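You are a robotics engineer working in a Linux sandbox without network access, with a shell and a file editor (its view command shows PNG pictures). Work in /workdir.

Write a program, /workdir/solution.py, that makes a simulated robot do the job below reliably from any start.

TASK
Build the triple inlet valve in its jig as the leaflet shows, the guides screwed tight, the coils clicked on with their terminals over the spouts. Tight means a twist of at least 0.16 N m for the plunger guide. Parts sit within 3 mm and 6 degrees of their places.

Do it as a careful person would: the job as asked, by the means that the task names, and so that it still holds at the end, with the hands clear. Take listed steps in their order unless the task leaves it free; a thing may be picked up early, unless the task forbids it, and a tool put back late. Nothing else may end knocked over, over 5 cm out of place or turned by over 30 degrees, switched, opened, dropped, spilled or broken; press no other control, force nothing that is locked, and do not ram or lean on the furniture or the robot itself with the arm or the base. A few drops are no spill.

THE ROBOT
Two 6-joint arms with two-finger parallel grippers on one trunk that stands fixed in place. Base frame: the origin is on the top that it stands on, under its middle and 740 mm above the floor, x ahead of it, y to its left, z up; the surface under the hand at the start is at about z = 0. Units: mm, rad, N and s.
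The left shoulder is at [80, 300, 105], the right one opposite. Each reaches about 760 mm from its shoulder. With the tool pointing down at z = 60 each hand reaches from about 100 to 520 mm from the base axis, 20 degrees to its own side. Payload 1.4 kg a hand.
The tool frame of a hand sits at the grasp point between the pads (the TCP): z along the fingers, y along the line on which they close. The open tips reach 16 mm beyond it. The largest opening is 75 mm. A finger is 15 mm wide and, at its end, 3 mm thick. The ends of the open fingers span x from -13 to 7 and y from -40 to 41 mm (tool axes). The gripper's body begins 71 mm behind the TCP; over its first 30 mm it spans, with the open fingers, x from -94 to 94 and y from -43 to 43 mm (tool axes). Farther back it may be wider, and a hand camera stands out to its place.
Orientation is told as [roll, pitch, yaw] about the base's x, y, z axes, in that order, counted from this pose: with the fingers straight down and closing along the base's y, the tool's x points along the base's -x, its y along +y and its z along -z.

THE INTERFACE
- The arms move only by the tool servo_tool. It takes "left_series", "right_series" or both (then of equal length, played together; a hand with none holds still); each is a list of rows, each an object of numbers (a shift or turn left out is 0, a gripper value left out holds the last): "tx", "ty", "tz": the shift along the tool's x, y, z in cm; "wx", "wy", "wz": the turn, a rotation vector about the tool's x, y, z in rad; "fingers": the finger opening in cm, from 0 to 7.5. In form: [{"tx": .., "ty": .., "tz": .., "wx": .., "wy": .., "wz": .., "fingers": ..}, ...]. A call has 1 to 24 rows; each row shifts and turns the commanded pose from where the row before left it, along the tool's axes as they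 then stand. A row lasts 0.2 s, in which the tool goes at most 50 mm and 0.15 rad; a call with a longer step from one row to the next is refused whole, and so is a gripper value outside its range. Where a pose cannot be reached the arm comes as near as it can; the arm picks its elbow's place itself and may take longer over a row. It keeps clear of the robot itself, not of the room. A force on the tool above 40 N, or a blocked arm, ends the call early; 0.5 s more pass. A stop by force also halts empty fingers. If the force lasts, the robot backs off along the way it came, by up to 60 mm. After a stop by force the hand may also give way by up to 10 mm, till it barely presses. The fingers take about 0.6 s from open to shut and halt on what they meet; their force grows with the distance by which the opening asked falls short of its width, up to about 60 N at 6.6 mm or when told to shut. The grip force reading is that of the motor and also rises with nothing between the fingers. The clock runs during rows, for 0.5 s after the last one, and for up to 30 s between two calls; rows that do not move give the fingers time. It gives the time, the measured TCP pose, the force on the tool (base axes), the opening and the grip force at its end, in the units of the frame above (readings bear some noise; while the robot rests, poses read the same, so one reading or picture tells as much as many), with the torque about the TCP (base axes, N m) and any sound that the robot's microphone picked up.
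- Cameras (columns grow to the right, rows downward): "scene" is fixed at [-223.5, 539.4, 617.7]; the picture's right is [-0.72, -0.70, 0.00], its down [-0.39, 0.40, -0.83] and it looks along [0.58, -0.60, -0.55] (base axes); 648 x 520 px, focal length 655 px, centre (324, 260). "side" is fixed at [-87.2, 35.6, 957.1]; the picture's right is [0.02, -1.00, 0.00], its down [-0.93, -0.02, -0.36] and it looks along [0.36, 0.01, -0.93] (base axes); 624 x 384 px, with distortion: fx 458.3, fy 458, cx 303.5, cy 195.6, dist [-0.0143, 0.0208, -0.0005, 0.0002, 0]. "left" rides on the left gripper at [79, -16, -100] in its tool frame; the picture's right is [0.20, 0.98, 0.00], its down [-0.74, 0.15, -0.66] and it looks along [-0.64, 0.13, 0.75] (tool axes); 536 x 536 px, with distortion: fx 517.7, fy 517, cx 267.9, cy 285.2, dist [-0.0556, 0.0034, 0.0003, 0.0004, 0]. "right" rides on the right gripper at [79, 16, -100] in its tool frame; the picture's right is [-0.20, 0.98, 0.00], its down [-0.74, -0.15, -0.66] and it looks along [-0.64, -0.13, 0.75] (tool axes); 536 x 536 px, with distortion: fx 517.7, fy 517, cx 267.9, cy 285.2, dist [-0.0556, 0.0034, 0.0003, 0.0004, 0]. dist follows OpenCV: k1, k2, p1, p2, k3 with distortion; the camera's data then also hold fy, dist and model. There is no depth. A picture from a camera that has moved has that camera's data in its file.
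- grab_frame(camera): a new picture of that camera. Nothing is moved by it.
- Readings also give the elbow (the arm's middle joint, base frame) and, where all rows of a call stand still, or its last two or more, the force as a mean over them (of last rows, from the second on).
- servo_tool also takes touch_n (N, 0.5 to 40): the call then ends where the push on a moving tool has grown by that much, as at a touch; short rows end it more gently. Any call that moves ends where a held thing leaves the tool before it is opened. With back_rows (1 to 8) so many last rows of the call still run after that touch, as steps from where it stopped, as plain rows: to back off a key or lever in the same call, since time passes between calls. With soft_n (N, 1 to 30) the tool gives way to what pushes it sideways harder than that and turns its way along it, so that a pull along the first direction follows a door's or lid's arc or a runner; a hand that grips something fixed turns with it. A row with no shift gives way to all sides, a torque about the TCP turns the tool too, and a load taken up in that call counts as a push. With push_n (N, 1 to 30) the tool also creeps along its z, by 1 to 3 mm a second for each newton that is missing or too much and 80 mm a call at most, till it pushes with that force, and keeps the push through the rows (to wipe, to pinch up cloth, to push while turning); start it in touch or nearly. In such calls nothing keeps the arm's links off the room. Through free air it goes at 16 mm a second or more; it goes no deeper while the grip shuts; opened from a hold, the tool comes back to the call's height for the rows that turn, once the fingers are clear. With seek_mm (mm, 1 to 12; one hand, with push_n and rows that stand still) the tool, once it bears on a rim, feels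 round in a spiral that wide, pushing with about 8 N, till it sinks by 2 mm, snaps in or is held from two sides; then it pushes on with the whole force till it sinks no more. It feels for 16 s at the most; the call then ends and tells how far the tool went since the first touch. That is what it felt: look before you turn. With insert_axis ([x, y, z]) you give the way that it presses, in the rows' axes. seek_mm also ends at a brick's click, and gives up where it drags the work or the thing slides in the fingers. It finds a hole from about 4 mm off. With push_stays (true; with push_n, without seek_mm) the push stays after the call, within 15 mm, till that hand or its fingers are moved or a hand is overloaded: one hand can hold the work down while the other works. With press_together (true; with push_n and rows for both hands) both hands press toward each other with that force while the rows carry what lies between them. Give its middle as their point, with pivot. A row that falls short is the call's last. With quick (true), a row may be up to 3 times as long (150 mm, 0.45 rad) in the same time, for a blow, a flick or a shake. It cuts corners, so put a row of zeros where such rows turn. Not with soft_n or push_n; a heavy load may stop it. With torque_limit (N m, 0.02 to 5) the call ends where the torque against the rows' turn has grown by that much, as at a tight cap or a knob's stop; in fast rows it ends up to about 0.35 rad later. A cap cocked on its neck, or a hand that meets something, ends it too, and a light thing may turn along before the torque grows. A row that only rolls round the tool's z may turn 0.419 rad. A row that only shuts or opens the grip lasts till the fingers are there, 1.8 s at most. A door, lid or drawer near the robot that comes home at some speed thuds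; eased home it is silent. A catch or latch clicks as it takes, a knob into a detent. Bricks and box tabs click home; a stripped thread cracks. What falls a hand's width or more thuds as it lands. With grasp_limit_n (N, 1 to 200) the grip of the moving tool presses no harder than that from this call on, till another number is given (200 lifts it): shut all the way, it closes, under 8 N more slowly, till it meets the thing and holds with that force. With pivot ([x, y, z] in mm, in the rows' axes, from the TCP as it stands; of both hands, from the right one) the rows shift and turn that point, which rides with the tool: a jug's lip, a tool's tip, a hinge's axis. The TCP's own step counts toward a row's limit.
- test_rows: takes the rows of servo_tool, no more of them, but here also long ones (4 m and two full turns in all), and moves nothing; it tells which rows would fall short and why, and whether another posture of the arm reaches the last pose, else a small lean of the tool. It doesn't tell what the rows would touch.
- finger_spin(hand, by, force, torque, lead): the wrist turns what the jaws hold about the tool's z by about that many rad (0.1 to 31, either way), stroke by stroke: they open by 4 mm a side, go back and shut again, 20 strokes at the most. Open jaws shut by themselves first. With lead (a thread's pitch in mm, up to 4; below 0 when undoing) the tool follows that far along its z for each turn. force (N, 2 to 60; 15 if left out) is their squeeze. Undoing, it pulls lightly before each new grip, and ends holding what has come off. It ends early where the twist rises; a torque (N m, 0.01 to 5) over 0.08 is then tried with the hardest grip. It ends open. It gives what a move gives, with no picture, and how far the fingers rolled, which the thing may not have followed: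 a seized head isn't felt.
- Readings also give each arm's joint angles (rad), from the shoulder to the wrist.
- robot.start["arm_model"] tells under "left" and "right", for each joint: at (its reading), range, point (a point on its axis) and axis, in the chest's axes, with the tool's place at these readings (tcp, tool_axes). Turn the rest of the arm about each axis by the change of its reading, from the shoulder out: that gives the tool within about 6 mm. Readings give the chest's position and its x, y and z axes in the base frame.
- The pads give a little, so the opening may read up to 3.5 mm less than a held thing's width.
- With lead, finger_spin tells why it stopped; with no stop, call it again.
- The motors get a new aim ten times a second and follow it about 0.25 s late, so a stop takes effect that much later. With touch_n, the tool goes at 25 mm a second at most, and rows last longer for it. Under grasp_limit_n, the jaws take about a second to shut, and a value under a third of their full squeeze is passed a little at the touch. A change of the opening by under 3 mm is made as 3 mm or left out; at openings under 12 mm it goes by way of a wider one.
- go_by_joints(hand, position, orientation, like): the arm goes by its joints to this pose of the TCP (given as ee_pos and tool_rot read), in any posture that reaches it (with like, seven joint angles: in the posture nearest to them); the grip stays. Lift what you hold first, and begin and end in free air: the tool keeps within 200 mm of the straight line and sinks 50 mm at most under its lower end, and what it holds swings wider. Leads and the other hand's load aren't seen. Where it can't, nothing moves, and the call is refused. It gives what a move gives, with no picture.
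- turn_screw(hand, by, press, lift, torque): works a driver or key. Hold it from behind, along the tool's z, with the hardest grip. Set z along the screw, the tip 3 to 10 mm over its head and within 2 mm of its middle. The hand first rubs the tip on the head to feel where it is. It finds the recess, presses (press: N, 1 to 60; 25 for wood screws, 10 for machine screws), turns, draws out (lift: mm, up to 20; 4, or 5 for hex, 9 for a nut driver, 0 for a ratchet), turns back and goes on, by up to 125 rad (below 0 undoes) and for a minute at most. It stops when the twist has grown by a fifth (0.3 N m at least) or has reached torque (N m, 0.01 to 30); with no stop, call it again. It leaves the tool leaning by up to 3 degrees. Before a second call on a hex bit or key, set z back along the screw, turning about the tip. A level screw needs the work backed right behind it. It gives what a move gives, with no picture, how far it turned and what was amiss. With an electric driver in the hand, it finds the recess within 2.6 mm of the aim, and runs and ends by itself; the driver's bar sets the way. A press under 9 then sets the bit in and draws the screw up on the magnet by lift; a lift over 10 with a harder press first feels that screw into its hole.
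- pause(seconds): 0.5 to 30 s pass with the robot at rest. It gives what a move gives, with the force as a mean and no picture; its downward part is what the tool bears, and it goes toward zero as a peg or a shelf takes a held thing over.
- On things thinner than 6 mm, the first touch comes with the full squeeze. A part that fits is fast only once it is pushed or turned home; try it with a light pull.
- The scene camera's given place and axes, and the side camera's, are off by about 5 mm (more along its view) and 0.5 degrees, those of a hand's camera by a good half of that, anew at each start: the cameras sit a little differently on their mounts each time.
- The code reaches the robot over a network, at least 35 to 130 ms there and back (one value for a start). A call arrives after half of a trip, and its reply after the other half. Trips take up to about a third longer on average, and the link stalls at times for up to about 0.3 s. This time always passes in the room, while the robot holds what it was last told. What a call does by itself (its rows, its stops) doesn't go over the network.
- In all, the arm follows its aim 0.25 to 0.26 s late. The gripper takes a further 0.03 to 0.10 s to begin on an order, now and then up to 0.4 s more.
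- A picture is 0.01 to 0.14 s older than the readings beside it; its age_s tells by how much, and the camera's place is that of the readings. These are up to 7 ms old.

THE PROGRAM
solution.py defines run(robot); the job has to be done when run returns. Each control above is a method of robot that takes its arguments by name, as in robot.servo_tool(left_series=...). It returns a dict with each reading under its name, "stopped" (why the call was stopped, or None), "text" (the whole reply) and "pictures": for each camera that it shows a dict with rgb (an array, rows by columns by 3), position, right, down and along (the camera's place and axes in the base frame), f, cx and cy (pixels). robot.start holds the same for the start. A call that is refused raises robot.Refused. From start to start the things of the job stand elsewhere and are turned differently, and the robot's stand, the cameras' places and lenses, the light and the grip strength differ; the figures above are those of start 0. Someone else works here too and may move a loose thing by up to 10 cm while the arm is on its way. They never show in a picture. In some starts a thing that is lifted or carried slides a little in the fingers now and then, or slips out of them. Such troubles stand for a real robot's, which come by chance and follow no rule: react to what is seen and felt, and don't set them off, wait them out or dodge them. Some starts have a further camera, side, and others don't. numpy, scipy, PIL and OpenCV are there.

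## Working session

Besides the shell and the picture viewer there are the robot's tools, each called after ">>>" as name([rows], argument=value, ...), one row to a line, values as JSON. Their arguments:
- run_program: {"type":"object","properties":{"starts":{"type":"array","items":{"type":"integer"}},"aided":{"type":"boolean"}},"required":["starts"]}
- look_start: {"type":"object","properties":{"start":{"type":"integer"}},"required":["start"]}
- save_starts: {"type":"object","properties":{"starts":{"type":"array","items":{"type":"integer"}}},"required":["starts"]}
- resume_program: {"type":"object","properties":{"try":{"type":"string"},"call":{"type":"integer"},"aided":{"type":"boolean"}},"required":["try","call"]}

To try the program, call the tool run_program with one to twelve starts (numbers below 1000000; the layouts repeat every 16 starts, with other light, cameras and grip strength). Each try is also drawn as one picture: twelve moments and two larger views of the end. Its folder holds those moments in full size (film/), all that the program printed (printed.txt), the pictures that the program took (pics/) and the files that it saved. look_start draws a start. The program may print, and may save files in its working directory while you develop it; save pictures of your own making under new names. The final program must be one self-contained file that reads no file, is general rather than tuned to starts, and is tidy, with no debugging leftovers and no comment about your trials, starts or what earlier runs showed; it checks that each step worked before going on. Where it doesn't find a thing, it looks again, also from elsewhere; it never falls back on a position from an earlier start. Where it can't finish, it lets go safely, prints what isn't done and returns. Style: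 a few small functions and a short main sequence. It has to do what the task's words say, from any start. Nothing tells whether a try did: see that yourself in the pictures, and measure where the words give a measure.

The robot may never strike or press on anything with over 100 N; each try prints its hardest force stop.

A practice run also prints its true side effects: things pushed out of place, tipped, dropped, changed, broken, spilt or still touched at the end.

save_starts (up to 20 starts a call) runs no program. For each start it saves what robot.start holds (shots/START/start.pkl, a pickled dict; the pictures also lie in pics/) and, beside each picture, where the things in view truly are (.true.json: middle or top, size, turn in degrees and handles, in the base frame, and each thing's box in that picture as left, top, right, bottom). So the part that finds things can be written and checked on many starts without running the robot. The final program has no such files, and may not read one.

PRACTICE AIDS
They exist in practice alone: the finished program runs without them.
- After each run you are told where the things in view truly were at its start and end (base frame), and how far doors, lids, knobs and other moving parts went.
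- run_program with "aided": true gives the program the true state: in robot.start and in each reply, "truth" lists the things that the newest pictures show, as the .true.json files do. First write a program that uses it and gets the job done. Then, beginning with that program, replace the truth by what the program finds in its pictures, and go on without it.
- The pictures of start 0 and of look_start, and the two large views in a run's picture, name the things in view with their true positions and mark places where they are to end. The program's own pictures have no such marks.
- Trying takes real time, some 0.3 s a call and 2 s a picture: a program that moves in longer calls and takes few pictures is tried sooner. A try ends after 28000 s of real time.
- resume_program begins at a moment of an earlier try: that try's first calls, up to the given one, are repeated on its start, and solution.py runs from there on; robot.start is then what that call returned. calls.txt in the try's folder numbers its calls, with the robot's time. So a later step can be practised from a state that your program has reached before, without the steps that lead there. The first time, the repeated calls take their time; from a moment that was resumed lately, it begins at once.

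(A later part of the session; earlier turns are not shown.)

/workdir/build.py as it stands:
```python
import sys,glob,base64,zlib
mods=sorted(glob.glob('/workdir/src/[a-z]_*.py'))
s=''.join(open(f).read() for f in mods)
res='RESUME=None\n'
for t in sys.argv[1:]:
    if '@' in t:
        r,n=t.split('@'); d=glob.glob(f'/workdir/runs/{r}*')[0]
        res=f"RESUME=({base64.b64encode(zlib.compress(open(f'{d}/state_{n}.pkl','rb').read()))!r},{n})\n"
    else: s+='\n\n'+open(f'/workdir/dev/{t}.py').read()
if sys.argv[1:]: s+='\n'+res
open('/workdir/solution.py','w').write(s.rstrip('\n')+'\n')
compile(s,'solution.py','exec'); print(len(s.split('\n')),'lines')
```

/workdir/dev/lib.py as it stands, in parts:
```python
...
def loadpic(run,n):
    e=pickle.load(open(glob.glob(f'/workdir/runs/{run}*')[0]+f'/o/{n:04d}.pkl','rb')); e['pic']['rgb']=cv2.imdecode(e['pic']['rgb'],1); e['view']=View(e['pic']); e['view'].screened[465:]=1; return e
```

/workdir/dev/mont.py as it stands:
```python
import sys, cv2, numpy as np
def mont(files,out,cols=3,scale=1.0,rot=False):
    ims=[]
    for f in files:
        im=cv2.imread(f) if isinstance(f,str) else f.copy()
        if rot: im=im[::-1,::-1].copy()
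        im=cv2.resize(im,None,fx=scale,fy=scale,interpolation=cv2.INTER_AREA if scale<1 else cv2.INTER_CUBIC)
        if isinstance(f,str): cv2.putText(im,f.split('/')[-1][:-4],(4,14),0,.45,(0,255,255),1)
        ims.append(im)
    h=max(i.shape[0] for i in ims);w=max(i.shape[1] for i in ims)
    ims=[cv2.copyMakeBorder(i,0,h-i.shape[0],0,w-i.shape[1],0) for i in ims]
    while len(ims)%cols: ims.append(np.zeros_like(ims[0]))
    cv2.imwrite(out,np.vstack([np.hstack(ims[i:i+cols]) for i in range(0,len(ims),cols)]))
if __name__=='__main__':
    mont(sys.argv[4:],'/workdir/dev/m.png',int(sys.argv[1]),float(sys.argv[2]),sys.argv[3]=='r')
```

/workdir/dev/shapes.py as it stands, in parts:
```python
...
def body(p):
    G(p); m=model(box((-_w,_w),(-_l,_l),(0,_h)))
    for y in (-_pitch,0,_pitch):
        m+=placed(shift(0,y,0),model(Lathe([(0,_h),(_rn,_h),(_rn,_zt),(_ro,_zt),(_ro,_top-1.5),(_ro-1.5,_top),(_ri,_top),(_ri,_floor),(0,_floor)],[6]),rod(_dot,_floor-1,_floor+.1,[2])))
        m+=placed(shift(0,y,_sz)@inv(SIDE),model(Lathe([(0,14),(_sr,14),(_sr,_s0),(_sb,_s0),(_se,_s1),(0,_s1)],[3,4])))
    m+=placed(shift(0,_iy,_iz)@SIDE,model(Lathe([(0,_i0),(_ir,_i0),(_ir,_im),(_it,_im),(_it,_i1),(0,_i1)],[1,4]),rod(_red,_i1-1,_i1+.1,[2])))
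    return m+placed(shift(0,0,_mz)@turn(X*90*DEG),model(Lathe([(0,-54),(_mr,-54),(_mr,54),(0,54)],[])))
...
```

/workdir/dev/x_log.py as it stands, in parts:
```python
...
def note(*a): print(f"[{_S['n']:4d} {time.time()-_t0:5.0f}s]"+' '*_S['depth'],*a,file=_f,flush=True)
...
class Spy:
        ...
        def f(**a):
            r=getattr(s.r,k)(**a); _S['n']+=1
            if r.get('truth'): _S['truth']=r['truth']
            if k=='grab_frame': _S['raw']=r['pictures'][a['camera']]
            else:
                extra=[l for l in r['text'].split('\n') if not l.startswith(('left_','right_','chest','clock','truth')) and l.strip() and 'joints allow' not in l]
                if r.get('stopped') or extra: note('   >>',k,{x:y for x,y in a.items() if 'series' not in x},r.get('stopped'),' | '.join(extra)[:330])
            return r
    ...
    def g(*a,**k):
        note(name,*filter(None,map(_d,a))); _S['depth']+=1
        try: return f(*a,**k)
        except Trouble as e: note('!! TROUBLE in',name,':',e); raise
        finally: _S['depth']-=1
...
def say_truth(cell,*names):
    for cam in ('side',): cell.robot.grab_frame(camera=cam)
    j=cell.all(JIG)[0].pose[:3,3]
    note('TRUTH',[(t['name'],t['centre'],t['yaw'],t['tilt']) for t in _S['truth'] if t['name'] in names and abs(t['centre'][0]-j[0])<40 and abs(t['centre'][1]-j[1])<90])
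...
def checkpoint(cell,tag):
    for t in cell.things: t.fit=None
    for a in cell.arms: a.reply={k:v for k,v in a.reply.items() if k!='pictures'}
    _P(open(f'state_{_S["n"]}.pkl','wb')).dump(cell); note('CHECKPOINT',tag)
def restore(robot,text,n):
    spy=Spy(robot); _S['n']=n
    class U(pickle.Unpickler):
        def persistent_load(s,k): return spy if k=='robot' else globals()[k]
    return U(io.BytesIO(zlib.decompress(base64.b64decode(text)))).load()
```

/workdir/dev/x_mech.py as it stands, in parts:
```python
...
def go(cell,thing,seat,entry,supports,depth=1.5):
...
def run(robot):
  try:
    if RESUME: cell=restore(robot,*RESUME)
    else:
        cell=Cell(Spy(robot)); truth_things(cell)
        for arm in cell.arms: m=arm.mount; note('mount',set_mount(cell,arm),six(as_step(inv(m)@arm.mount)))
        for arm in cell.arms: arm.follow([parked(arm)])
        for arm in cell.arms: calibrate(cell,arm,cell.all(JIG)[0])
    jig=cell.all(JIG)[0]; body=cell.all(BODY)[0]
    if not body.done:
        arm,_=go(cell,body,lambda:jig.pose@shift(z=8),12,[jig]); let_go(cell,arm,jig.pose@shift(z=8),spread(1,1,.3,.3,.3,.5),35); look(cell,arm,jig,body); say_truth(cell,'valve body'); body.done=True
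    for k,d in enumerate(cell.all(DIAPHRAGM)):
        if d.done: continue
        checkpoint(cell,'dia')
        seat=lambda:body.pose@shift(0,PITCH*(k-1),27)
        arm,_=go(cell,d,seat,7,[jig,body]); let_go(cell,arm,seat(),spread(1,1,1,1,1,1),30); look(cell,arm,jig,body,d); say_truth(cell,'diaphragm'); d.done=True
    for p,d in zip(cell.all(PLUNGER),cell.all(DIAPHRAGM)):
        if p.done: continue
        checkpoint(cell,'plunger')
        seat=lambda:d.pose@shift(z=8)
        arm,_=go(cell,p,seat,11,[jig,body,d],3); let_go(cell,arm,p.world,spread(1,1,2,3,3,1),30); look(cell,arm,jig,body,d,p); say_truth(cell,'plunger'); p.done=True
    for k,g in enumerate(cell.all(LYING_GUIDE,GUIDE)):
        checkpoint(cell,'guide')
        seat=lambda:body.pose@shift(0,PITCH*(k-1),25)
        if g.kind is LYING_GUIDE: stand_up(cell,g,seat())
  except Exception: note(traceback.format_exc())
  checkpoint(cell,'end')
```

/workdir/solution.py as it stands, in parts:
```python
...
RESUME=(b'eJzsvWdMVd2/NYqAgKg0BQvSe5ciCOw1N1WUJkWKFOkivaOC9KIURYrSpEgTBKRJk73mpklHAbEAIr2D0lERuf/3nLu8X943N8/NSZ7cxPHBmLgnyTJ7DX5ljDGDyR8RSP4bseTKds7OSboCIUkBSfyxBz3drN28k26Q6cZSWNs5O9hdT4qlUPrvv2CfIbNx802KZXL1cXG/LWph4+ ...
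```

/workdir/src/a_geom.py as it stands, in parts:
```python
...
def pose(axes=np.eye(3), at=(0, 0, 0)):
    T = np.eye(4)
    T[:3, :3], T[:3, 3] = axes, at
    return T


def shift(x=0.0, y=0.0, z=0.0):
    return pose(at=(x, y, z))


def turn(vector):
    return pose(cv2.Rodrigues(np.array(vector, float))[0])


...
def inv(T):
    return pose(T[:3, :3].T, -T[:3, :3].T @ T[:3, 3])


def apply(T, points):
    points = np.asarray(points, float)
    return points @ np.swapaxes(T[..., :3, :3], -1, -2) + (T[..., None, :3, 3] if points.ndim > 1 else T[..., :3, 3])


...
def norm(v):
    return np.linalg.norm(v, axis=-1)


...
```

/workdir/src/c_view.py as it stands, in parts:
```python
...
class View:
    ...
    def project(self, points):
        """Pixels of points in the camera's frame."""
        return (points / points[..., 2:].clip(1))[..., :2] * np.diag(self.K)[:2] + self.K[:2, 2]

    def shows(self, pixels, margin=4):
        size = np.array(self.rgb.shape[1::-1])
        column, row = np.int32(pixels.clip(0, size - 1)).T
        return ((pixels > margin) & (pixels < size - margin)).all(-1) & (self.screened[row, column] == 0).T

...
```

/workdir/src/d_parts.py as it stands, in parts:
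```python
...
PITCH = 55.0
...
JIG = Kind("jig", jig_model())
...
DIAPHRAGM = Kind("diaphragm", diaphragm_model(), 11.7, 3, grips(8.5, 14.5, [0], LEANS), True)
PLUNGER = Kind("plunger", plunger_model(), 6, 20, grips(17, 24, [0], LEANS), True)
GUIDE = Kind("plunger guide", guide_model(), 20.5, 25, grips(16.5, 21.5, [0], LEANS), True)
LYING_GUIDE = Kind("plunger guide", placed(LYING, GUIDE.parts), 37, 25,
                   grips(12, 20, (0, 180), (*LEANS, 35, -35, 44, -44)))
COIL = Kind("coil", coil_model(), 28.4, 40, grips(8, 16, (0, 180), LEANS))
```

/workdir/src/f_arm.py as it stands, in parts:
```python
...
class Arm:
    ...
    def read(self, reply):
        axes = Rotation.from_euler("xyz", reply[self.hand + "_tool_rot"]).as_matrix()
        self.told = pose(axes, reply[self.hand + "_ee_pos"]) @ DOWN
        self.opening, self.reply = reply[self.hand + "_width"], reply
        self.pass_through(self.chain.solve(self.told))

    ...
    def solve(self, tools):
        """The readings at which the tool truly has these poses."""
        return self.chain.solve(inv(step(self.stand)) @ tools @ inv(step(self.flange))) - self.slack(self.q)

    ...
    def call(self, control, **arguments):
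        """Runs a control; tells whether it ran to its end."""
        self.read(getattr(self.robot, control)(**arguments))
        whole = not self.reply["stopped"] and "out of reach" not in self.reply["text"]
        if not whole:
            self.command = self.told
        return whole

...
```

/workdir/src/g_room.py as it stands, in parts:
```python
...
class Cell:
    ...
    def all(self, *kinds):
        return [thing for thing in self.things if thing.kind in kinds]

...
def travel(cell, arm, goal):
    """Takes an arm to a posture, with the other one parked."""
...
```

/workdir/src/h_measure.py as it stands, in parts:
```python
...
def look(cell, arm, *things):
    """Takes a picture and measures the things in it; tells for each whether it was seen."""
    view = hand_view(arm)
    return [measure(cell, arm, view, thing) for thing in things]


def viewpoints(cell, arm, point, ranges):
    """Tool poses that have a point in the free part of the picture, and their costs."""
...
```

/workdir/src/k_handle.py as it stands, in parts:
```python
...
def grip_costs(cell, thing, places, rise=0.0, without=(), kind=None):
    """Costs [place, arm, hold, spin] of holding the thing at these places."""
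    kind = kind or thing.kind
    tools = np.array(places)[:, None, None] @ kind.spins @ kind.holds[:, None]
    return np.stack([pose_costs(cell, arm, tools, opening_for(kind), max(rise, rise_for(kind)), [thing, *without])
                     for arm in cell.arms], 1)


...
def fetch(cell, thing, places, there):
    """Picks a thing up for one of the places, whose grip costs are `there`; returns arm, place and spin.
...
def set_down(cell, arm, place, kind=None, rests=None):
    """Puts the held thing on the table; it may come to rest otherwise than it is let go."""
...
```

View /workdir/dev/m.png

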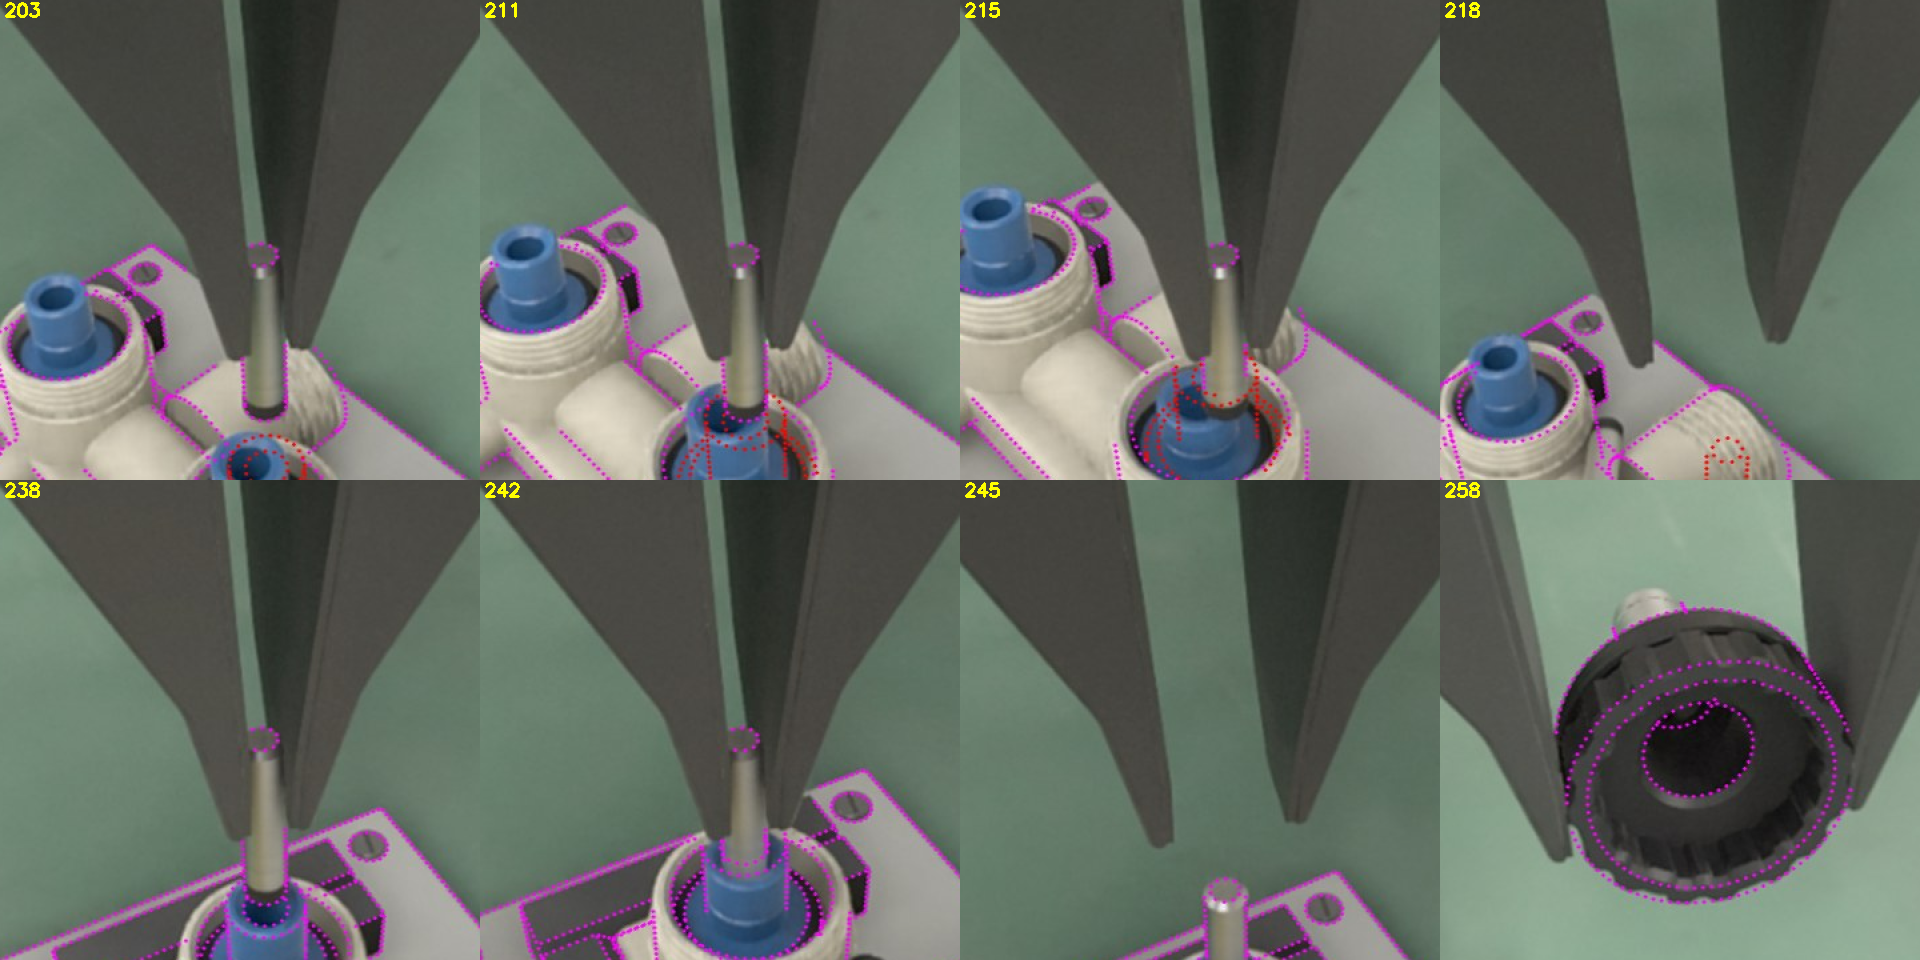

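```bash
cd /workdir && python3 - <<'E'
s=open('dev/x_mech.py').read()
i=s.index("    for k,g in enumerate(cell.all(LYING_GUIDE,GUIDE)):")
s=s[:i]+'''    gs=cell.all(GUIDE); g=gs[2]; ps=cell.all(PLUNGER)
    seat=lambda:body.pose@shift(0,-PITCH,32)
    arm,_=go(cell,g,seat,35,[jig,body,ps[0],cell.all(DIAPHRAGM)[0]],2)
    checkpoint(cell,'guide on'); say_truth(cell,'plunger guide','valve body')
    note('q',arm.q,'height',(g.world-body.pose)[:3,3])
    for i in range(3):
        arm.call('finger_spin',hand=arm.hand,by=12.0,force=15,torque=0.2,lead=1.8)
        note('q',arm.q,'height',(g.world-body.pose)[:3,3],arm.opening,arm.reply[arm.hand+'_torque'],arm.reply[arm.hand+'_force']); say_truth(cell,'plunger guide','valve body')
        look(cell,arm,jig,body,g); checkpoint(cell,'spun')
  except Exception: note(traceback.format_exc())
  checkpoint(cell,'end')
'''
open('dev/x_m2.py','w').write(s.replace("if p.done: continue","if True: continue"))
E
python3 build.py x_log x_m2 012@323
```

```text
1188 lines
```

>>> resume_program(try="012_start9", call=323, aided=true)

```text
start 9: the program ran to its end; ended at 690 s after 47 calls; force stops 0; side effects: wj guide2 is still touched; picture: runs/013_start9/film.png
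truly, at the start (base frame, mm): valve body middle [456.0, 186.0, 17.0], turned -20.0 degrees; diaphragm middle [199.0, 27.0, 10.0], turned -116.0 degrees; plunger middle [275.0, -165.0, 20.0], turned -90.0 degrees; diaphragm middle [383.0, -58.0, 10.0], turned 122.0 degrees; plunger middle [315.0, -165.0, 20.0], turned -90.0 degrees; diaphragm middle [418.0, 9.0, 10.0], turned -103.0 degrees; plunger middle [355.0, -165.0, 20.0], turned -90.0 degrees; plunger guide middle [262.0, -380.0, 14.0], turned -96.0 degrees; coil middle [76.0, -64.0, 12.0], turned -6.0 degrees; plunger guide middle [439.0, -102.0, 14.0], turned -127.0 degrees; coil middle [179.0, -197.0, 12.0], turned 88.0 degrees; plunger guide middle [377.0, -281.0, 14.0], turned 129.0 degrees; coil middle [465.0, -164.0, 12.0], turned 1.0 degrees; leaflet middle [646.0, -111.0, 133.0], turned -97.0 degrees
truly, at the end (base frame, mm): valve body middle [303.0, 1.0, 25.0], turned -90.0 degrees; diaphragm middle [303.0, 1.0, 44.0], turned -121.0 degrees; plunger middle [331.0, 50.0, 17.0], turned 119.0 degrees; diaphragm middle [304.0, 56.0, 44.0], turned -138.0 degrees; plunger middle [304.0, 56.0, 59.0], turned -36.0 degrees; plunger guide middle [275.0, 269.0, 26.0], turned -75.0 degrees; coil middle [76.0, -64.0, 12.0], turned -6.0 degrees; plunger guide middle [308.0, -410.0, 26.0], turned 95.0 degrees; coil middle [179.0, -197.0, 12.0], turned 88.0 degrees; plunger guide middle [304.0, -54.0, 65.0], turned 57.0 degrees; coil middle [465.0, -164.0, 12.0], turned 1.0 degrees; leaflet middle [646.0, -111.0, 133.0], turned -97.0 degrees
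```

```bash
cd /workdir && cut -c1-420 runs/013_start9/log.txt | grep -v "see jig"; tail -12 runs/013_start9/calls.txt | cut -c1-300
```

```text
[ 323   112s] fetch plunger guide@[ 419. -363.   26.]
[ 323   112s]  pick right plunger guide@[ 419. -363.   26.]
[ 324   113s]     fingers 35.5 -> 36.5 0.1 crept [-0.35 -0.26 -0.16]
[ 324   113s]   travel right [-0.16 -1.17  1.25  1.34 -0.04  0.08]
[ 327   116s]     see plunger g ok s=0.52 d=12.9 m=2.4 (-2.1 3.4 -1.2 0.1 -0.1 0.0)
[ 328   117s]     glide [ 420. -361.   74.] err (-1.2 -2.5 0.2 0.0 0.3 -0.3) F [-0.1, -0.4, 1.6]
[ 329   118s]     see plunger g ok s=0.51 d=2.6 m=3.1 (-0.3 1.2 -0.9 0.1 -0.0 0.0)
[ 330   119s]     glide [ 421. -361.   33.] err (-1.4 0.7 -1.7 0.0 -0.0 -0.1) F [-1.2, -0.1, 0.5]
[ 331   120s]     see plunger g ok s=0.58 d=3.4 m=1.7 (0.4 0.9 -0.9 -0.1 0.0 0.0)
[ 336   122s]     settle (-1.9 0.8 -1.6 0.0 -0.1 -0.1) -> (-0.4 0.1 0.2 -0.1 -0.1 0.1) 5
[ 337   123s]     fingers 0 -> 19.7 24.5 crept [ 0.18 -0.03 -0.1 ]
[ 338   125s]     glide [ 421. -361.   88.] err (0.4 0.0 -1.7 -0.0 -0.2 0.0) F [-1.1, -0.1, -1.4]
[ 339   126s]     see plunger g* ok s=0.63 d=3.3 m=1.1 (0.5 0.6 -0.1 0.6 -0.1 -0.3)
[ 339   126s] travel right [ 0.82 -1.26  1.22  1.58  0.15 -1.29]
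[ 342   131s]   see plunger g* ok s=0.64 d=0.8 m=0.2 (0.1 0.1 -0.3 -0.0 0.0 -0.0)
[ 342   131s]   see valve bod ok s=0.46 d=0.6 m=5.7 (-0.3 0.7 -0.4 -0.0 0.0 0.0)
[ 342   131s]   see plunger ok s=0.62 d=2.3 m=0.1 (-0.1 -0.0 -0.3 -0.1 0.7 -0.0)
[ 342   131s]   see diaphragm ok s=0.50 d=0.7 m=1.4 (0.3 -0.5 1.2 0.0 -0.1 0.0)
[ 343   132s]   glide [300. -56. 113.] err (1.1 1.0 1.3 0.2 -0.2 0.5) F [1.6, 1.4, 1.6]
[ 344   133s]   see plunger g* ok s=0.64 d=0.7 m=0.1 (0.1 0.1 -0.2 -0.1 0.0 -0.0)
[ 344   133s]   see valve bod ok s=0.34 d=0.6 m=6.5 (-0.2 0.5 -0.0 -0.1 -0.1 -0.0)
[ 344   133s]   see plunger out of view
[ 344   133s]   see diaphragm ok s=0.44 d=0.7 m=1.3 (-0.0 -0.2 0.6 0.0 -0.0 -0.0)
[ 351   140s]   settle (1.2 1.1 3.7 0.1 -0.2 0.4) -> (0.3 -0.2 -0.7 -0.7 0.6 0.0) 7
[ 352   141s]   see plunger g* ok s=0.63 d=0.6 m=0.1 (0.0 0.1 -0.1 -0.0 0.0 -0.0)
[ 352   141s]   see valve bod ok s=0.36 d=0.6 m=10.8 (-0.4 0.7 -0.3 -0.1 -0.0 -0.0)
[ 352   141s]   see plunger out of view
[ 352   141s]   see diaphragm ok s=0.42 d=0.6 m=0.6 (0.1 -0.1 0.5 -0.0 -0.1 0.0)
[ 352   141s]   settle (0.3 -0.2 -0.8 -0.7 0.6 -0.0) -> (0.3 -0.2 -0.8 -0.7 0.6 -0.0) 0
[ 352   141s] CHECKPOINT above plunger guide
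[ 353   143s]   glide [300. -56. 106.] err (0.5 -0.1 0.3 -0.2 0.1 0.0) F [2.7, 3.2, 0.4]
[ 353   143s]    height [ 0.39 -0.24 32.33]
[ 354   144s]   glide [300. -56. 100.] err (1.1 0.5 1.2 0.0 -0.1 0.0) F [2.6, 2.6, 1.0]
[ 354   144s]    height [ 1.18  0.49 27.16]
[ 355   145s]   glide [300. -56.  94.] err (0.8 0.0 -0.7 0.0 -0.1 0.0) F [1.2, 1.8, 1.5]
[ 355   145s]    height [ 0.92  0.04 19.26]
[ 356   147s]   glide [300. -56.  88.] err (1.2 0.3 0.9 0.1 -0.2 0.0) F [0.8, 1.0, 1.0]
[ 356   147s]    height [ 1.26  0.32 14.86]
[ 357   149s]   glide [300. -56.  82.] err (1.2 0.2 2.2 0.2 -0.3 0.0) F [0.7, 0.7, -0.1]
[ 357   149s]    height [ 1.34  0.3  10.19]
[ 358   152s]   glide [300. -56.  76.] err (0.9 -0.6 1.6 0.1 -0.3 -0.0) F [-0.2, 0.2, 0.8]
[ 358   152s]    height [ 1.08 -0.52  3.64]
[ 359   155s]   glide [300. -56.  72.] err (1.4 -0.1 1.9 0.2 -0.4 -0.1) F [1.2, 0.8, 2.8]
[ 359   155s]    height [ 1.62 -0.02 -0.13]
[ 360   156s]   see plunger g* ok s=0.66 d=0.6 m=1.3 (0.2 0.4 -0.5 0.1 0.1 -0.1)
[ 360   156s]   see valve bod ok s=0.45 d=0.7 m=6.5 (-0.4 0.4 -0.3 0.0 0.0 0.0)
[ 360   156s]   see plunger out of view
[ 360   156s]   see diaphragm out of view
[ 360   156s] CHECKPOINT guide on
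[ 361   157s] TRUTH [('valve body', [303.0, 1.0, 25.0], -90.0, 0), ('plunger guide', [307.0, -57.0, 67.0], -136.0, 1)]
[ 361   157s] q [ 0.82 -1.26  1.41  1.38  0.15 -1.29] height [  1.67 -54.85  31.94]
[ 362   192s]    >> finger_spin {'hand': 'right', 'by': 12.0, 'force': 15, 'torque': 0.2, 'lead': 1.8} None fingers rolled: 3.194 | strokes: 5
[ 362   192s] q [ 0.57 -1.34  1.56  1.39  0.16  2.05] height [  1.59 -56.9   35.44] 74.9 [-0.06, 0.03, 0.01] [0.4, 0.8, 1.5]
[ 363   192s] TRUTH [('valve body', [304.0, 1.0, 25.0], -90.0, 0), ('plunger guide', [306.0, -54.0, 65.0], 39.0, 0)]
[ 364   193s]   see valve bod ok s=0.41 d=0.7 m=4.9 (-0.1 0.2 -0.5 0.0 0.0 -0.1)
[ 364   193s]   see plunger g* NO s=0.12 d=0.6 m=0.2 (0.0 -0.0 -0.1 0.0 -0.0 0.0)
[ 364   193s] CHECKPOINT spun
[ 365   214s]    >> finger_spin {'hand': 'right', 'by': 12.0, 'force': 15, 'torque': 0.2, 'lead': 1.8} the grip shut on nothing fingers rolled: 0.035 | strokes: 2 | stopped: the grip shut on nothing
[ 365   214s] q [ 0.55 -1.34  1.57  1.37  0.12  2.05] height [  8.27 -65.46  29.15] 0.0 [0.01, -0.06, -0.03] [0.5, 0.0, 0.1]
[ 366   214s] TRUTH [('valve body', [303.0, 1.0, 25.0], -90.0, 0), ('plunger guide', [304.0, -54.0, 65.0], 57.0, 0)]
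[ 367   215s]   see valve bod NO s=0.08 d=0.7 m=0.2 (0.1 -0.0 0.1 0.0 0.0 0.0)
[ 367   215s]   see plunger g* NO s=0.11 d=0.6 m=0.2 (-0.1 -0.2 0.1 -0.0 0.0 -0.0)
[ 367   215s] CHECKPOINT spun
[ 368   216s]    >> finger_spin {'hand': 'right', 'by': 12.0, 'force': 15, 'torque': 0.2, 'lead': 1.8} the jaws are shut, and hold nothing fingers rolled: 0.0 | strokes: 0 | stopped: the jaws are shut, and hold nothing
[ 368   216s] q [ 0.55 -1.34  1.57  1.37  0.12  2.06] height [  8.21 -65.5   29.05] 0.0 [-0.07, -0.07, 0.02] [1.0, -0.5, 0.9]
[ 369   217s] TRUTH [('valve body', [303.0, 1.0, 25.0], -90.0, 0), ('plunger guide', [304.0, -54.0, 65.0], 57.0, 0)]
[ 370   218s]   see valve bod NO s=0.09 d=0.8 m=5.1 (-0.5 -0.0 -0.1 -0.1 -0.0 -0.1)
[ 370   218s]   see plunger g* NO s=0.10 d=0.6 m=0.1 (-0.0 -0.0 0.0 -0.0 0.0 -0.0)
[ 370   218s] CHECKPOINT spun
[ 370   218s] CHECKPOINT end
359 587.1 s servo_tool
360 587.2 s grab_frame
361 587.6 s grab_frame
362 650.2 s finger_spin
363 650.3 s grab_frame
364 650.4 s grab_frame
365 687.0 s finger_spin
366 687.0 s grab_frame
367 687.1 s grab_frame
368 689.4 s finger_spin
369 689.5 s grab_frame
370 689.6 s grab_frame
```

```bash
cd /workdir && cat > dev/x_m2.py <<'E'
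def survey_shots(cell,arm,points,ranges,count):
    jig=cell.all(JIG)[0]
    T,C=zip(*[viewpoints(cell,arm,p,ranges) for p in points]); tools,costs=np.concatenate(T),np.concatenate(C)
    q=arm.solve(tools); cam=tools@arm.mount; f=np.c_[cam[:,:3,2]*2,cam[:,:3,3]/150]; nov=np.full(len(q),3.)
    for _ in range(count):
        b=np.argmin(.05*costs-nov); travel(cell,arm,q[b]); look(cell,arm,jig); nov=np.minimum(nov,norm(f-f[b])*2)
def run(robot):
  try:
    cell=restore(robot,*RESUME); jig=cell.all(JIG)[0]
    for t,P in ((cell.all(GUIDE)[2],shift(385,-20)),(min(cell.all(COIL),key=lambda c:-c.pose[0,3]),shift(215,-10)@turn(Z*0.7))):
        arm,_,spin=fetch(cell,t,[P],grip_costs(cell,t,[P])); set_down(cell,arm,P@spin)
    for arm in cell.arms[::-1]:
        survey_shots(cell,arm,[np.array(p) for p in ((300,0,40),(340,-20,30),(260,-10,25),(300,-45,45),(300,45,45))],(150,185),18)
    cell.robot.grab_frame(camera='side'); note([(t['name'],t['centre'],t['size'],t['yaw']) for t in _S['truth']])
  except Exception: note(traceback.format_exc())
  checkpoint(cell,'end')
E
python3 build.py x_log x_m2 012@323
```

```text
1160 lines
```

>>> resume_program(try="012_start9", call=323, aided=true)

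```text
start 9: the program ran to its end; ended at 836 s after 141 calls; force stops 0; side effects: none; picture: runs/014_start9/film.png
truly, at the start (base frame, mm): valve body middle [456.0, 186.0, 17.0], turned -20.0 degrees; diaphragm middle [199.0, 27.0, 10.0], turned -116.0 degrees; plunger middle [275.0, -165.0, 20.0], turned -90.0 degrees; diaphragm middle [383.0, -58.0, 10.0], turned 122.0 degrees; plunger middle [315.0, -165.0, 20.0], turned -90.0 degrees; diaphragm middle [418.0, 9.0, 10.0], turned -103.0 degrees; plunger middle [355.0, -165.0, 20.0], turned -90.0 degrees; plunger guide middle [262.0, -380.0, 14.0], turned -96.0 degrees; coil middle [76.0, -64.0, 12.0], turned -6.0 degrees; plunger guide middle [439.0, -102.0, 14.0], turned -127.0 degrees; coil middle [179.0, -197.0, 12.0], turned 88.0 degrees; plunger guide middle [377.0, -281.0, 14.0], turned 129.0 degrees; coil middle [465.0, -164.0, 12.0], turned 1.0 degrees; leaflet middle [646.0, -111.0, 133.0], turned -97.0 degrees
truly, at the end (base frame, mm): valve body middle [303.0, 1.0, 25.0], turned -90.0 degrees; diaphragm middle [305.0, -55.0, 44.0], turned -47.0 degrees; plunger middle [305.0, -55.0, 59.0], turned -106.0 degrees; diaphragm middle [304.0, 1.0, 44.0], turned -121.0 degrees; plunger middle [307.0, 32.0, 33.0], turned 132.0 degrees; diaphragm middle [304.0, 56.0, 44.0], turned -135.0 degrees; plunger middle [304.0, 56.0, 59.0], turned -30.0 degrees; plunger guide middle [275.0, 269.0, 26.0], turned -75.0 degrees; coil middle [76.0, -64.0, 12.0], turned -6.0 degrees; plunger guide middle [308.0, -410.0, 26.0], turned 95.0 degrees; coil middle [179.0, -197.0, 12.0], turned 88.0 degrees; plunger guide middle [391.0, -25.0, 26.0], turned -137.0 degrees; coil middle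 [215.0, -15.0, 12.0], turned -50.0 degrees; leaflet middle [646.0, -111.0, 133.0], turned -97.0 degrees
```

```bash
cd /workdir && grep -v travel runs/014_start9/log.txt | cut -c1-900 | tail -62
```

```text
[ 335    14s]   glide [ 420. -361.   88.] err (0.1 -0.2 -0.3 -0.1 -0.2 -0.0) F [-1.0, 0.8, -2.4]
[ 336    14s]   see plunger g* ok s=0.65 d=3.3 m=1.2 (0.5 0.8 -0.1 0.5 -0.1 -0.4)
[ 338    19s]   see plunger g* ok s=0.65 d=0.8 m=0.3 (0.1 0.2 -0.3 -0.0 0.0 -0.1)
[ 338    19s]   see jig ok s=0.63 d=2.7 m=0.8 (0.1 0.7 0.3 0.1 0.0 -0.1)
[ 339    21s]   glide [386. -23.  42.] err (0.4 0.2 0.4 0.1 -0.1 -0.0) F [1.1, 0.7, 0.1]
[ 340    23s]   glide [386. -23.  33.] err (0.4 0.1 1.8 0.1 -0.1 -0.0) F [0.7, -0.2, 0.7]
[ 341    24s]   fingers 29.5 -> 29.8 0.1 crept [0.1 0.1 0.3]
[ 342    25s]   glide [387. -23.  90.] err (0.2 1.2 1.1 0.1 -0.1 0.1) F [-4.2, -4.0, -1.2]
[ 343    26s]   fingers 43.4 -> 43.8 0.0 crept [0.69 0.66 3.11]
[ 345    28s]   see coil ok s=0.62 d=28.6 m=2.0 (-1.2 4.6 1.4 -0.1 -0.1 0.1)
[ 346    29s]   glide [ 460. -158.   46.] err (0.2 0.6 0.9 0.3 -0.2 0.0) F [2.1, 1.3, -0.2]
[ 347    29s]   see coil ok s=0.55 d=3.0 m=1.8 (-0.5 -0.2 1.2 0.0 -0.1 -0.2)
[ 348    30s]   glide [ 460. -158.   24.] err (0.8 0.9 2.2 0.2 -0.3 0.2) F [1.7, 1.4, 1.7]
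[ 349    31s]   see coil ok s=0.59 d=2.8 m=1.4 (-0.6 0.0 0.6 0.1 0.1 0.1)
[ 351    32s]   settle (0.8 1.1 2.1 0.3 -0.3 0.1) -> (0.4 0.1 0.6 0.0 -0.2 0.7) 2
[ 352    33s]   fingers 0 -> 28.8 37.7 crept [0.19 0.08 0.59]
[ 353    35s]   glide [ 461. -158.   61.] err (-0.5 0.1 -3.0 -0.2 0.4 0.1) F [0.2, 0.3, -2.2]
[ 354    36s]   see coil* ok s=0.58 d=3.7 m=2.3 (-0.5 0.2 1.4 0.1 1.0 -0.4)
[ 357    43s]   see coil* ok s=0.61 d=0.8 m=1.0 (-0.4 -0.0 0.6 -0.1 0.1 -0.1)
[ 357    43s]   see jig ok s=0.60 d=2.4 m=1.0 (0.2 0.3 -0.4 0.1 0.1 0.0)
[ 358    45s]   glide [215. -10.  32.] err (-0.1 0.5 0.8 -0.1 -0.1 -0.2) F [0.8, 0.7, 0.9]
[ 359    46s]   glide [215. -10.  24.] err (0.0 -0.3 0.1 -0.2 -0.2 -0.2) F [0.1, 0.7, 0.5]
[ 360    47s]   fingers 37.4 -> 37.8 0.1 crept [-0.06 -0.09  0.29]
[ 361    48s]   glide [215. -10.  60.] err (-0.6 0.1 -0.2 -0.1 0.1 0.0) F [0.1, -1.2, -2.1]
[ 364    52s]   see jig ok s=0.85 d=2.9 m=1.6 (-0.7 0.3 -0.8 0.0 0.1 0.0)
[ 366    54s]   see jig ok s=0.66 d=2.6 m=2.8 (1.1 0.4 0.4 0.1 -0.0 -0.0)
[ 368    57s]   see jig ok s=0.60 d=3.1 m=1.7 (-0.1 -0.1 -0.4 -0.0 0.2 0.1)
[ 371    61s]   see jig ok s=0.72 d=2.4 m=1.3 (-0.2 0.9 -0.1 0.1 0.0 0.0)
[ 374    66s]   see jig ok s=0.75 d=3.0 m=1.5 (0.2 -0.1 0.4 -0.1 -0.0 -0.1)
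[ 378    71s]   see jig ok s=0.86 d=2.4 m=7.0 (-1.3 -1.8 -0.7 -0.2 0.2 -0.1)
[ 380    74s]   see jig ok s=0.85 d=3.3 m=0.8 (-0.0 0.3 -0.3 -0.1 -0.0 0.1)
[ 383    79s]   see jig ok s=0.68 d=2.8 m=1.9 (0.5 0.0 -0.1 0.1 0.1 0.1)
[ 386    83s]   see jig ok s=0.78 d=2.4 m=2.7 (-0.7 -0.5 -1.1 -0.1 0.2 0.1)
[ 389    86s]   see jig ok s=0.61 d=2.8 m=0.5 (-0.0 0.4 -0.1 0.0 -0.0 0.1)
[ 391    88s]   see jig ok s=0.71 d=2.3 m=1.5 (-0.3 0.7 -0.3 0.1 0.1 0.0)
[ 393    90s]   see jig ok s=0.74 d=2.5 m=6.2 (-0.7 -1.7 -0.6 -0.3 0.3 -0.1)
[ 395    92s]   see jig ok s=0.85 d=2.3 m=3.7 (-0.3 -1.5 -0.1 -0.2 0.1 -0.1)
[ 397    95s]   see jig ok s=0.85 d=2.6 m=0.7 (0.2 0.2 0.0 0.0 0.0 0.1)
[ 399    97s]   see jig ok s=0.72 d=2.2 m=2.3 (-0.6 0.6 -0.7 0.0 0.2 0.1)
[ 402   101s]   see jig ok s=0.66 d=3.0 m=0.4 (-0.2 0.1 0.0 -0.0 -0.1 0.0)
[ 405   106s]   see jig ok s=0.87 d=2.7 m=1.4 (-0.5 0.5 -0.6 0.0 0.1 0.0)
[ 408   111s]   see jig ok s=0.68 d=2.9 m=0.9 (-0.3 -0.0 -0.1 -0.1 -0.1 0.1)
[ 414   120s]   see jig ok s=0.86 d=3.4 m=1.4 (0.2 1.1 -0.1 0.2 -0.1 0.1)
[ 416   123s]   see jig ok s=0.66 d=2.7 m=2.8 (0.7 0.6 0.3 0.0 0.1 0.1)
[ 418   125s]   see jig ok s=0.68 d=3.3 m=1.1 (-0.3 0.6 0.1 0.1 0.1 0.0)
[ 421   130s]   see jig ok s=0.70 d=2.6 m=0.2 (-0.2 -0.0 -0.1 0.0 -0.0 -0.0)
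[ 424   133s]   see jig ok s=0.67 d=2.5 m=1.6 (0.1 0.3 0.3 0.1 0.1 0.1)
[ 428   138s]   see jig ok s=0.78 d=3.3 m=1.0 (-0.8 0.0 -0.1 -0.0 0.2 -0.0)
[ 431   142s]   see jig ok s=0.81 d=2.5 m=3.5 (0.1 1.8 -0.0 0.3 -0.0 0.0)
[ 433   144s]   see jig ok s=0.87 d=3.1 m=9.0 (0.5 2.4 1.0 0.4 -0.0 0.2)
[ 436   148s]   see jig ok s=0.70 d=2.8 m=3.7 (0.5 1.2 0.5 0.1 0.0 0.1)
[ 439   153s]   see jig ok s=0.87 d=3.0 m=4.7 (1.2 1.4 -0.2 0.2 -0.1 0.1)
[ 442   158s]   see jig ok s=0.59 d=2.7 m=0.3 (-0.0 0.4 -0.0 0.1 -0.0 -0.0)
[ 444   161s]   see jig ok s=0.71 d=3.3 m=4.9 (-1.0 1.6 0.1 0.2 0.2 0.0)
[ 447   164s]   see jig ok s=0.88 d=2.8 m=2.2 (-0.4 -0.3 1.0 -0.1 0.1 0.0)
[ 450   168s]   see jig ok s=0.71 d=2.4 m=0.4 (0.1 0.5 -0.2 0.1 0.0 0.0)
[ 453   172s]   see jig ok s=0.68 d=2.7 m=1.9 (-0.5 -0.3 0.9 -0.1 0.1 -0.1)
[ 457   179s]   see jig ok s=0.81 d=2.8 m=4.6 (0.5 1.8 -0.2 0.4 -0.0 0.0)
[ 460   183s]   see jig ok s=0.68 d=2.9 m=0.6 (-0.7 -0.2 -0.1 -0.0 0.1 -0.1)
[ 463   188s]   see jig ok s=0.90 d=2.9 m=1.5 (0.2 1.0 -0.3 0.2 -0.0 0.0)
[ 464   189s] [('valve body', [303.0, 1.0, 25.0], [150.0, 75.0, 34.0], -90.0), ('diaphragm', [305.0, -55.0, 44.0], [22.0, 22.0, 19.0], -47.0), ('plunger', [305.0, -55.0, 59.0], [6.0, 6.0, 30.0], -106.0), ('diaphragm', [304.0, 1.0, 44.0], [22.0, 22.0, 19.0], -121.0), ('plunger', [307.0, 32.0, 33.0], [6.0, 6.0, 30.0], 132.0), ('diaphragm', [304.0, 56.0, 44.0], [22.0, 22.0, 19.0], -135.0), ('plunger', [304.0, 56.0, 59.0], [6.0, 6.0, 30.0], -30.0), ('plunger guide', [275.0, 269.0, 26.0], [37.0, 37.0, 51.0], -75.0), ('coil', [76.0, -64.0, 12.0], [29.0, 40.0, 24.0], -6.0), ('plunger guide', [308.0, -410.0, 26.0], [37.0, 37.0, 51.0], 95.0), ('coil', [179.0, -197.0, 12.0], [29.0, 40.0, 24.0], 88.0), ('plunger guide', [391.0, -25.0, 26.0], [37.0, 37.0, 51.0], -137.0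), ('coil', [215.0, -15.0, 12.0], [29.0, 40.0, 24.0], -50.0), ('leaflet', [646.0, -111.0, 133.0], [420.0, 193.0, 265.0], -97.0)]
[ 464   189s] CHECKPOINT end
```

```bash
cd /workdir && cat > dev/t6.py <<'E'
from lib import *
import os
ns=sorted(int(os.path.basename(f)[:4]) for f in glob.glob('/workdir/runs/014*/o/*.pkl')); ns=[n for n in ns if n>360]
L=[loadpic('014',n) for n in ns]
def crop(e,p,w,size=400):
    T=e['fits'][0][3]; P=apply(T,np.array(p,float)); c=e['view'].project(P); s=size/(w*518/P[2])
    if not e['view'].shows(c[None],50)[0]: return None
    im=np.uint8(255*(e['view'].rgb[:,:,::-1]/255).clip(0,1)**.7)
    up=e['view'].project(apply(T,np.array(p,float)+Z))-c; a=np.arctan2(up[0],-up[1]); R=s*np.array([[np.cos(a),np.sin(a)],[-np.sin(a),np.cos(a)]])
    return cv2.warpAffine(im,np.c_[R,size/2-R@c],(size,size),flags=cv2.INTER_CUBIC),P[2],-inv(T)[2,2]
if __name__=='__main__':
  ims=[]
  for p,w in (((0,-55,45),60),((86,-25,25),70),((-88,-12,12),56)):
    c=[x for x in (crop(e,p,w) for e in L) if x]; c.sort(key=lambda x:x[1]+150*x[2]); ims+=[c[i][0] for i in (0,1,3,6)]
  mont(ims,'/workdir/dev/m.png',4)
E
python3 dev/t6.py
```

```text
(no output)
```

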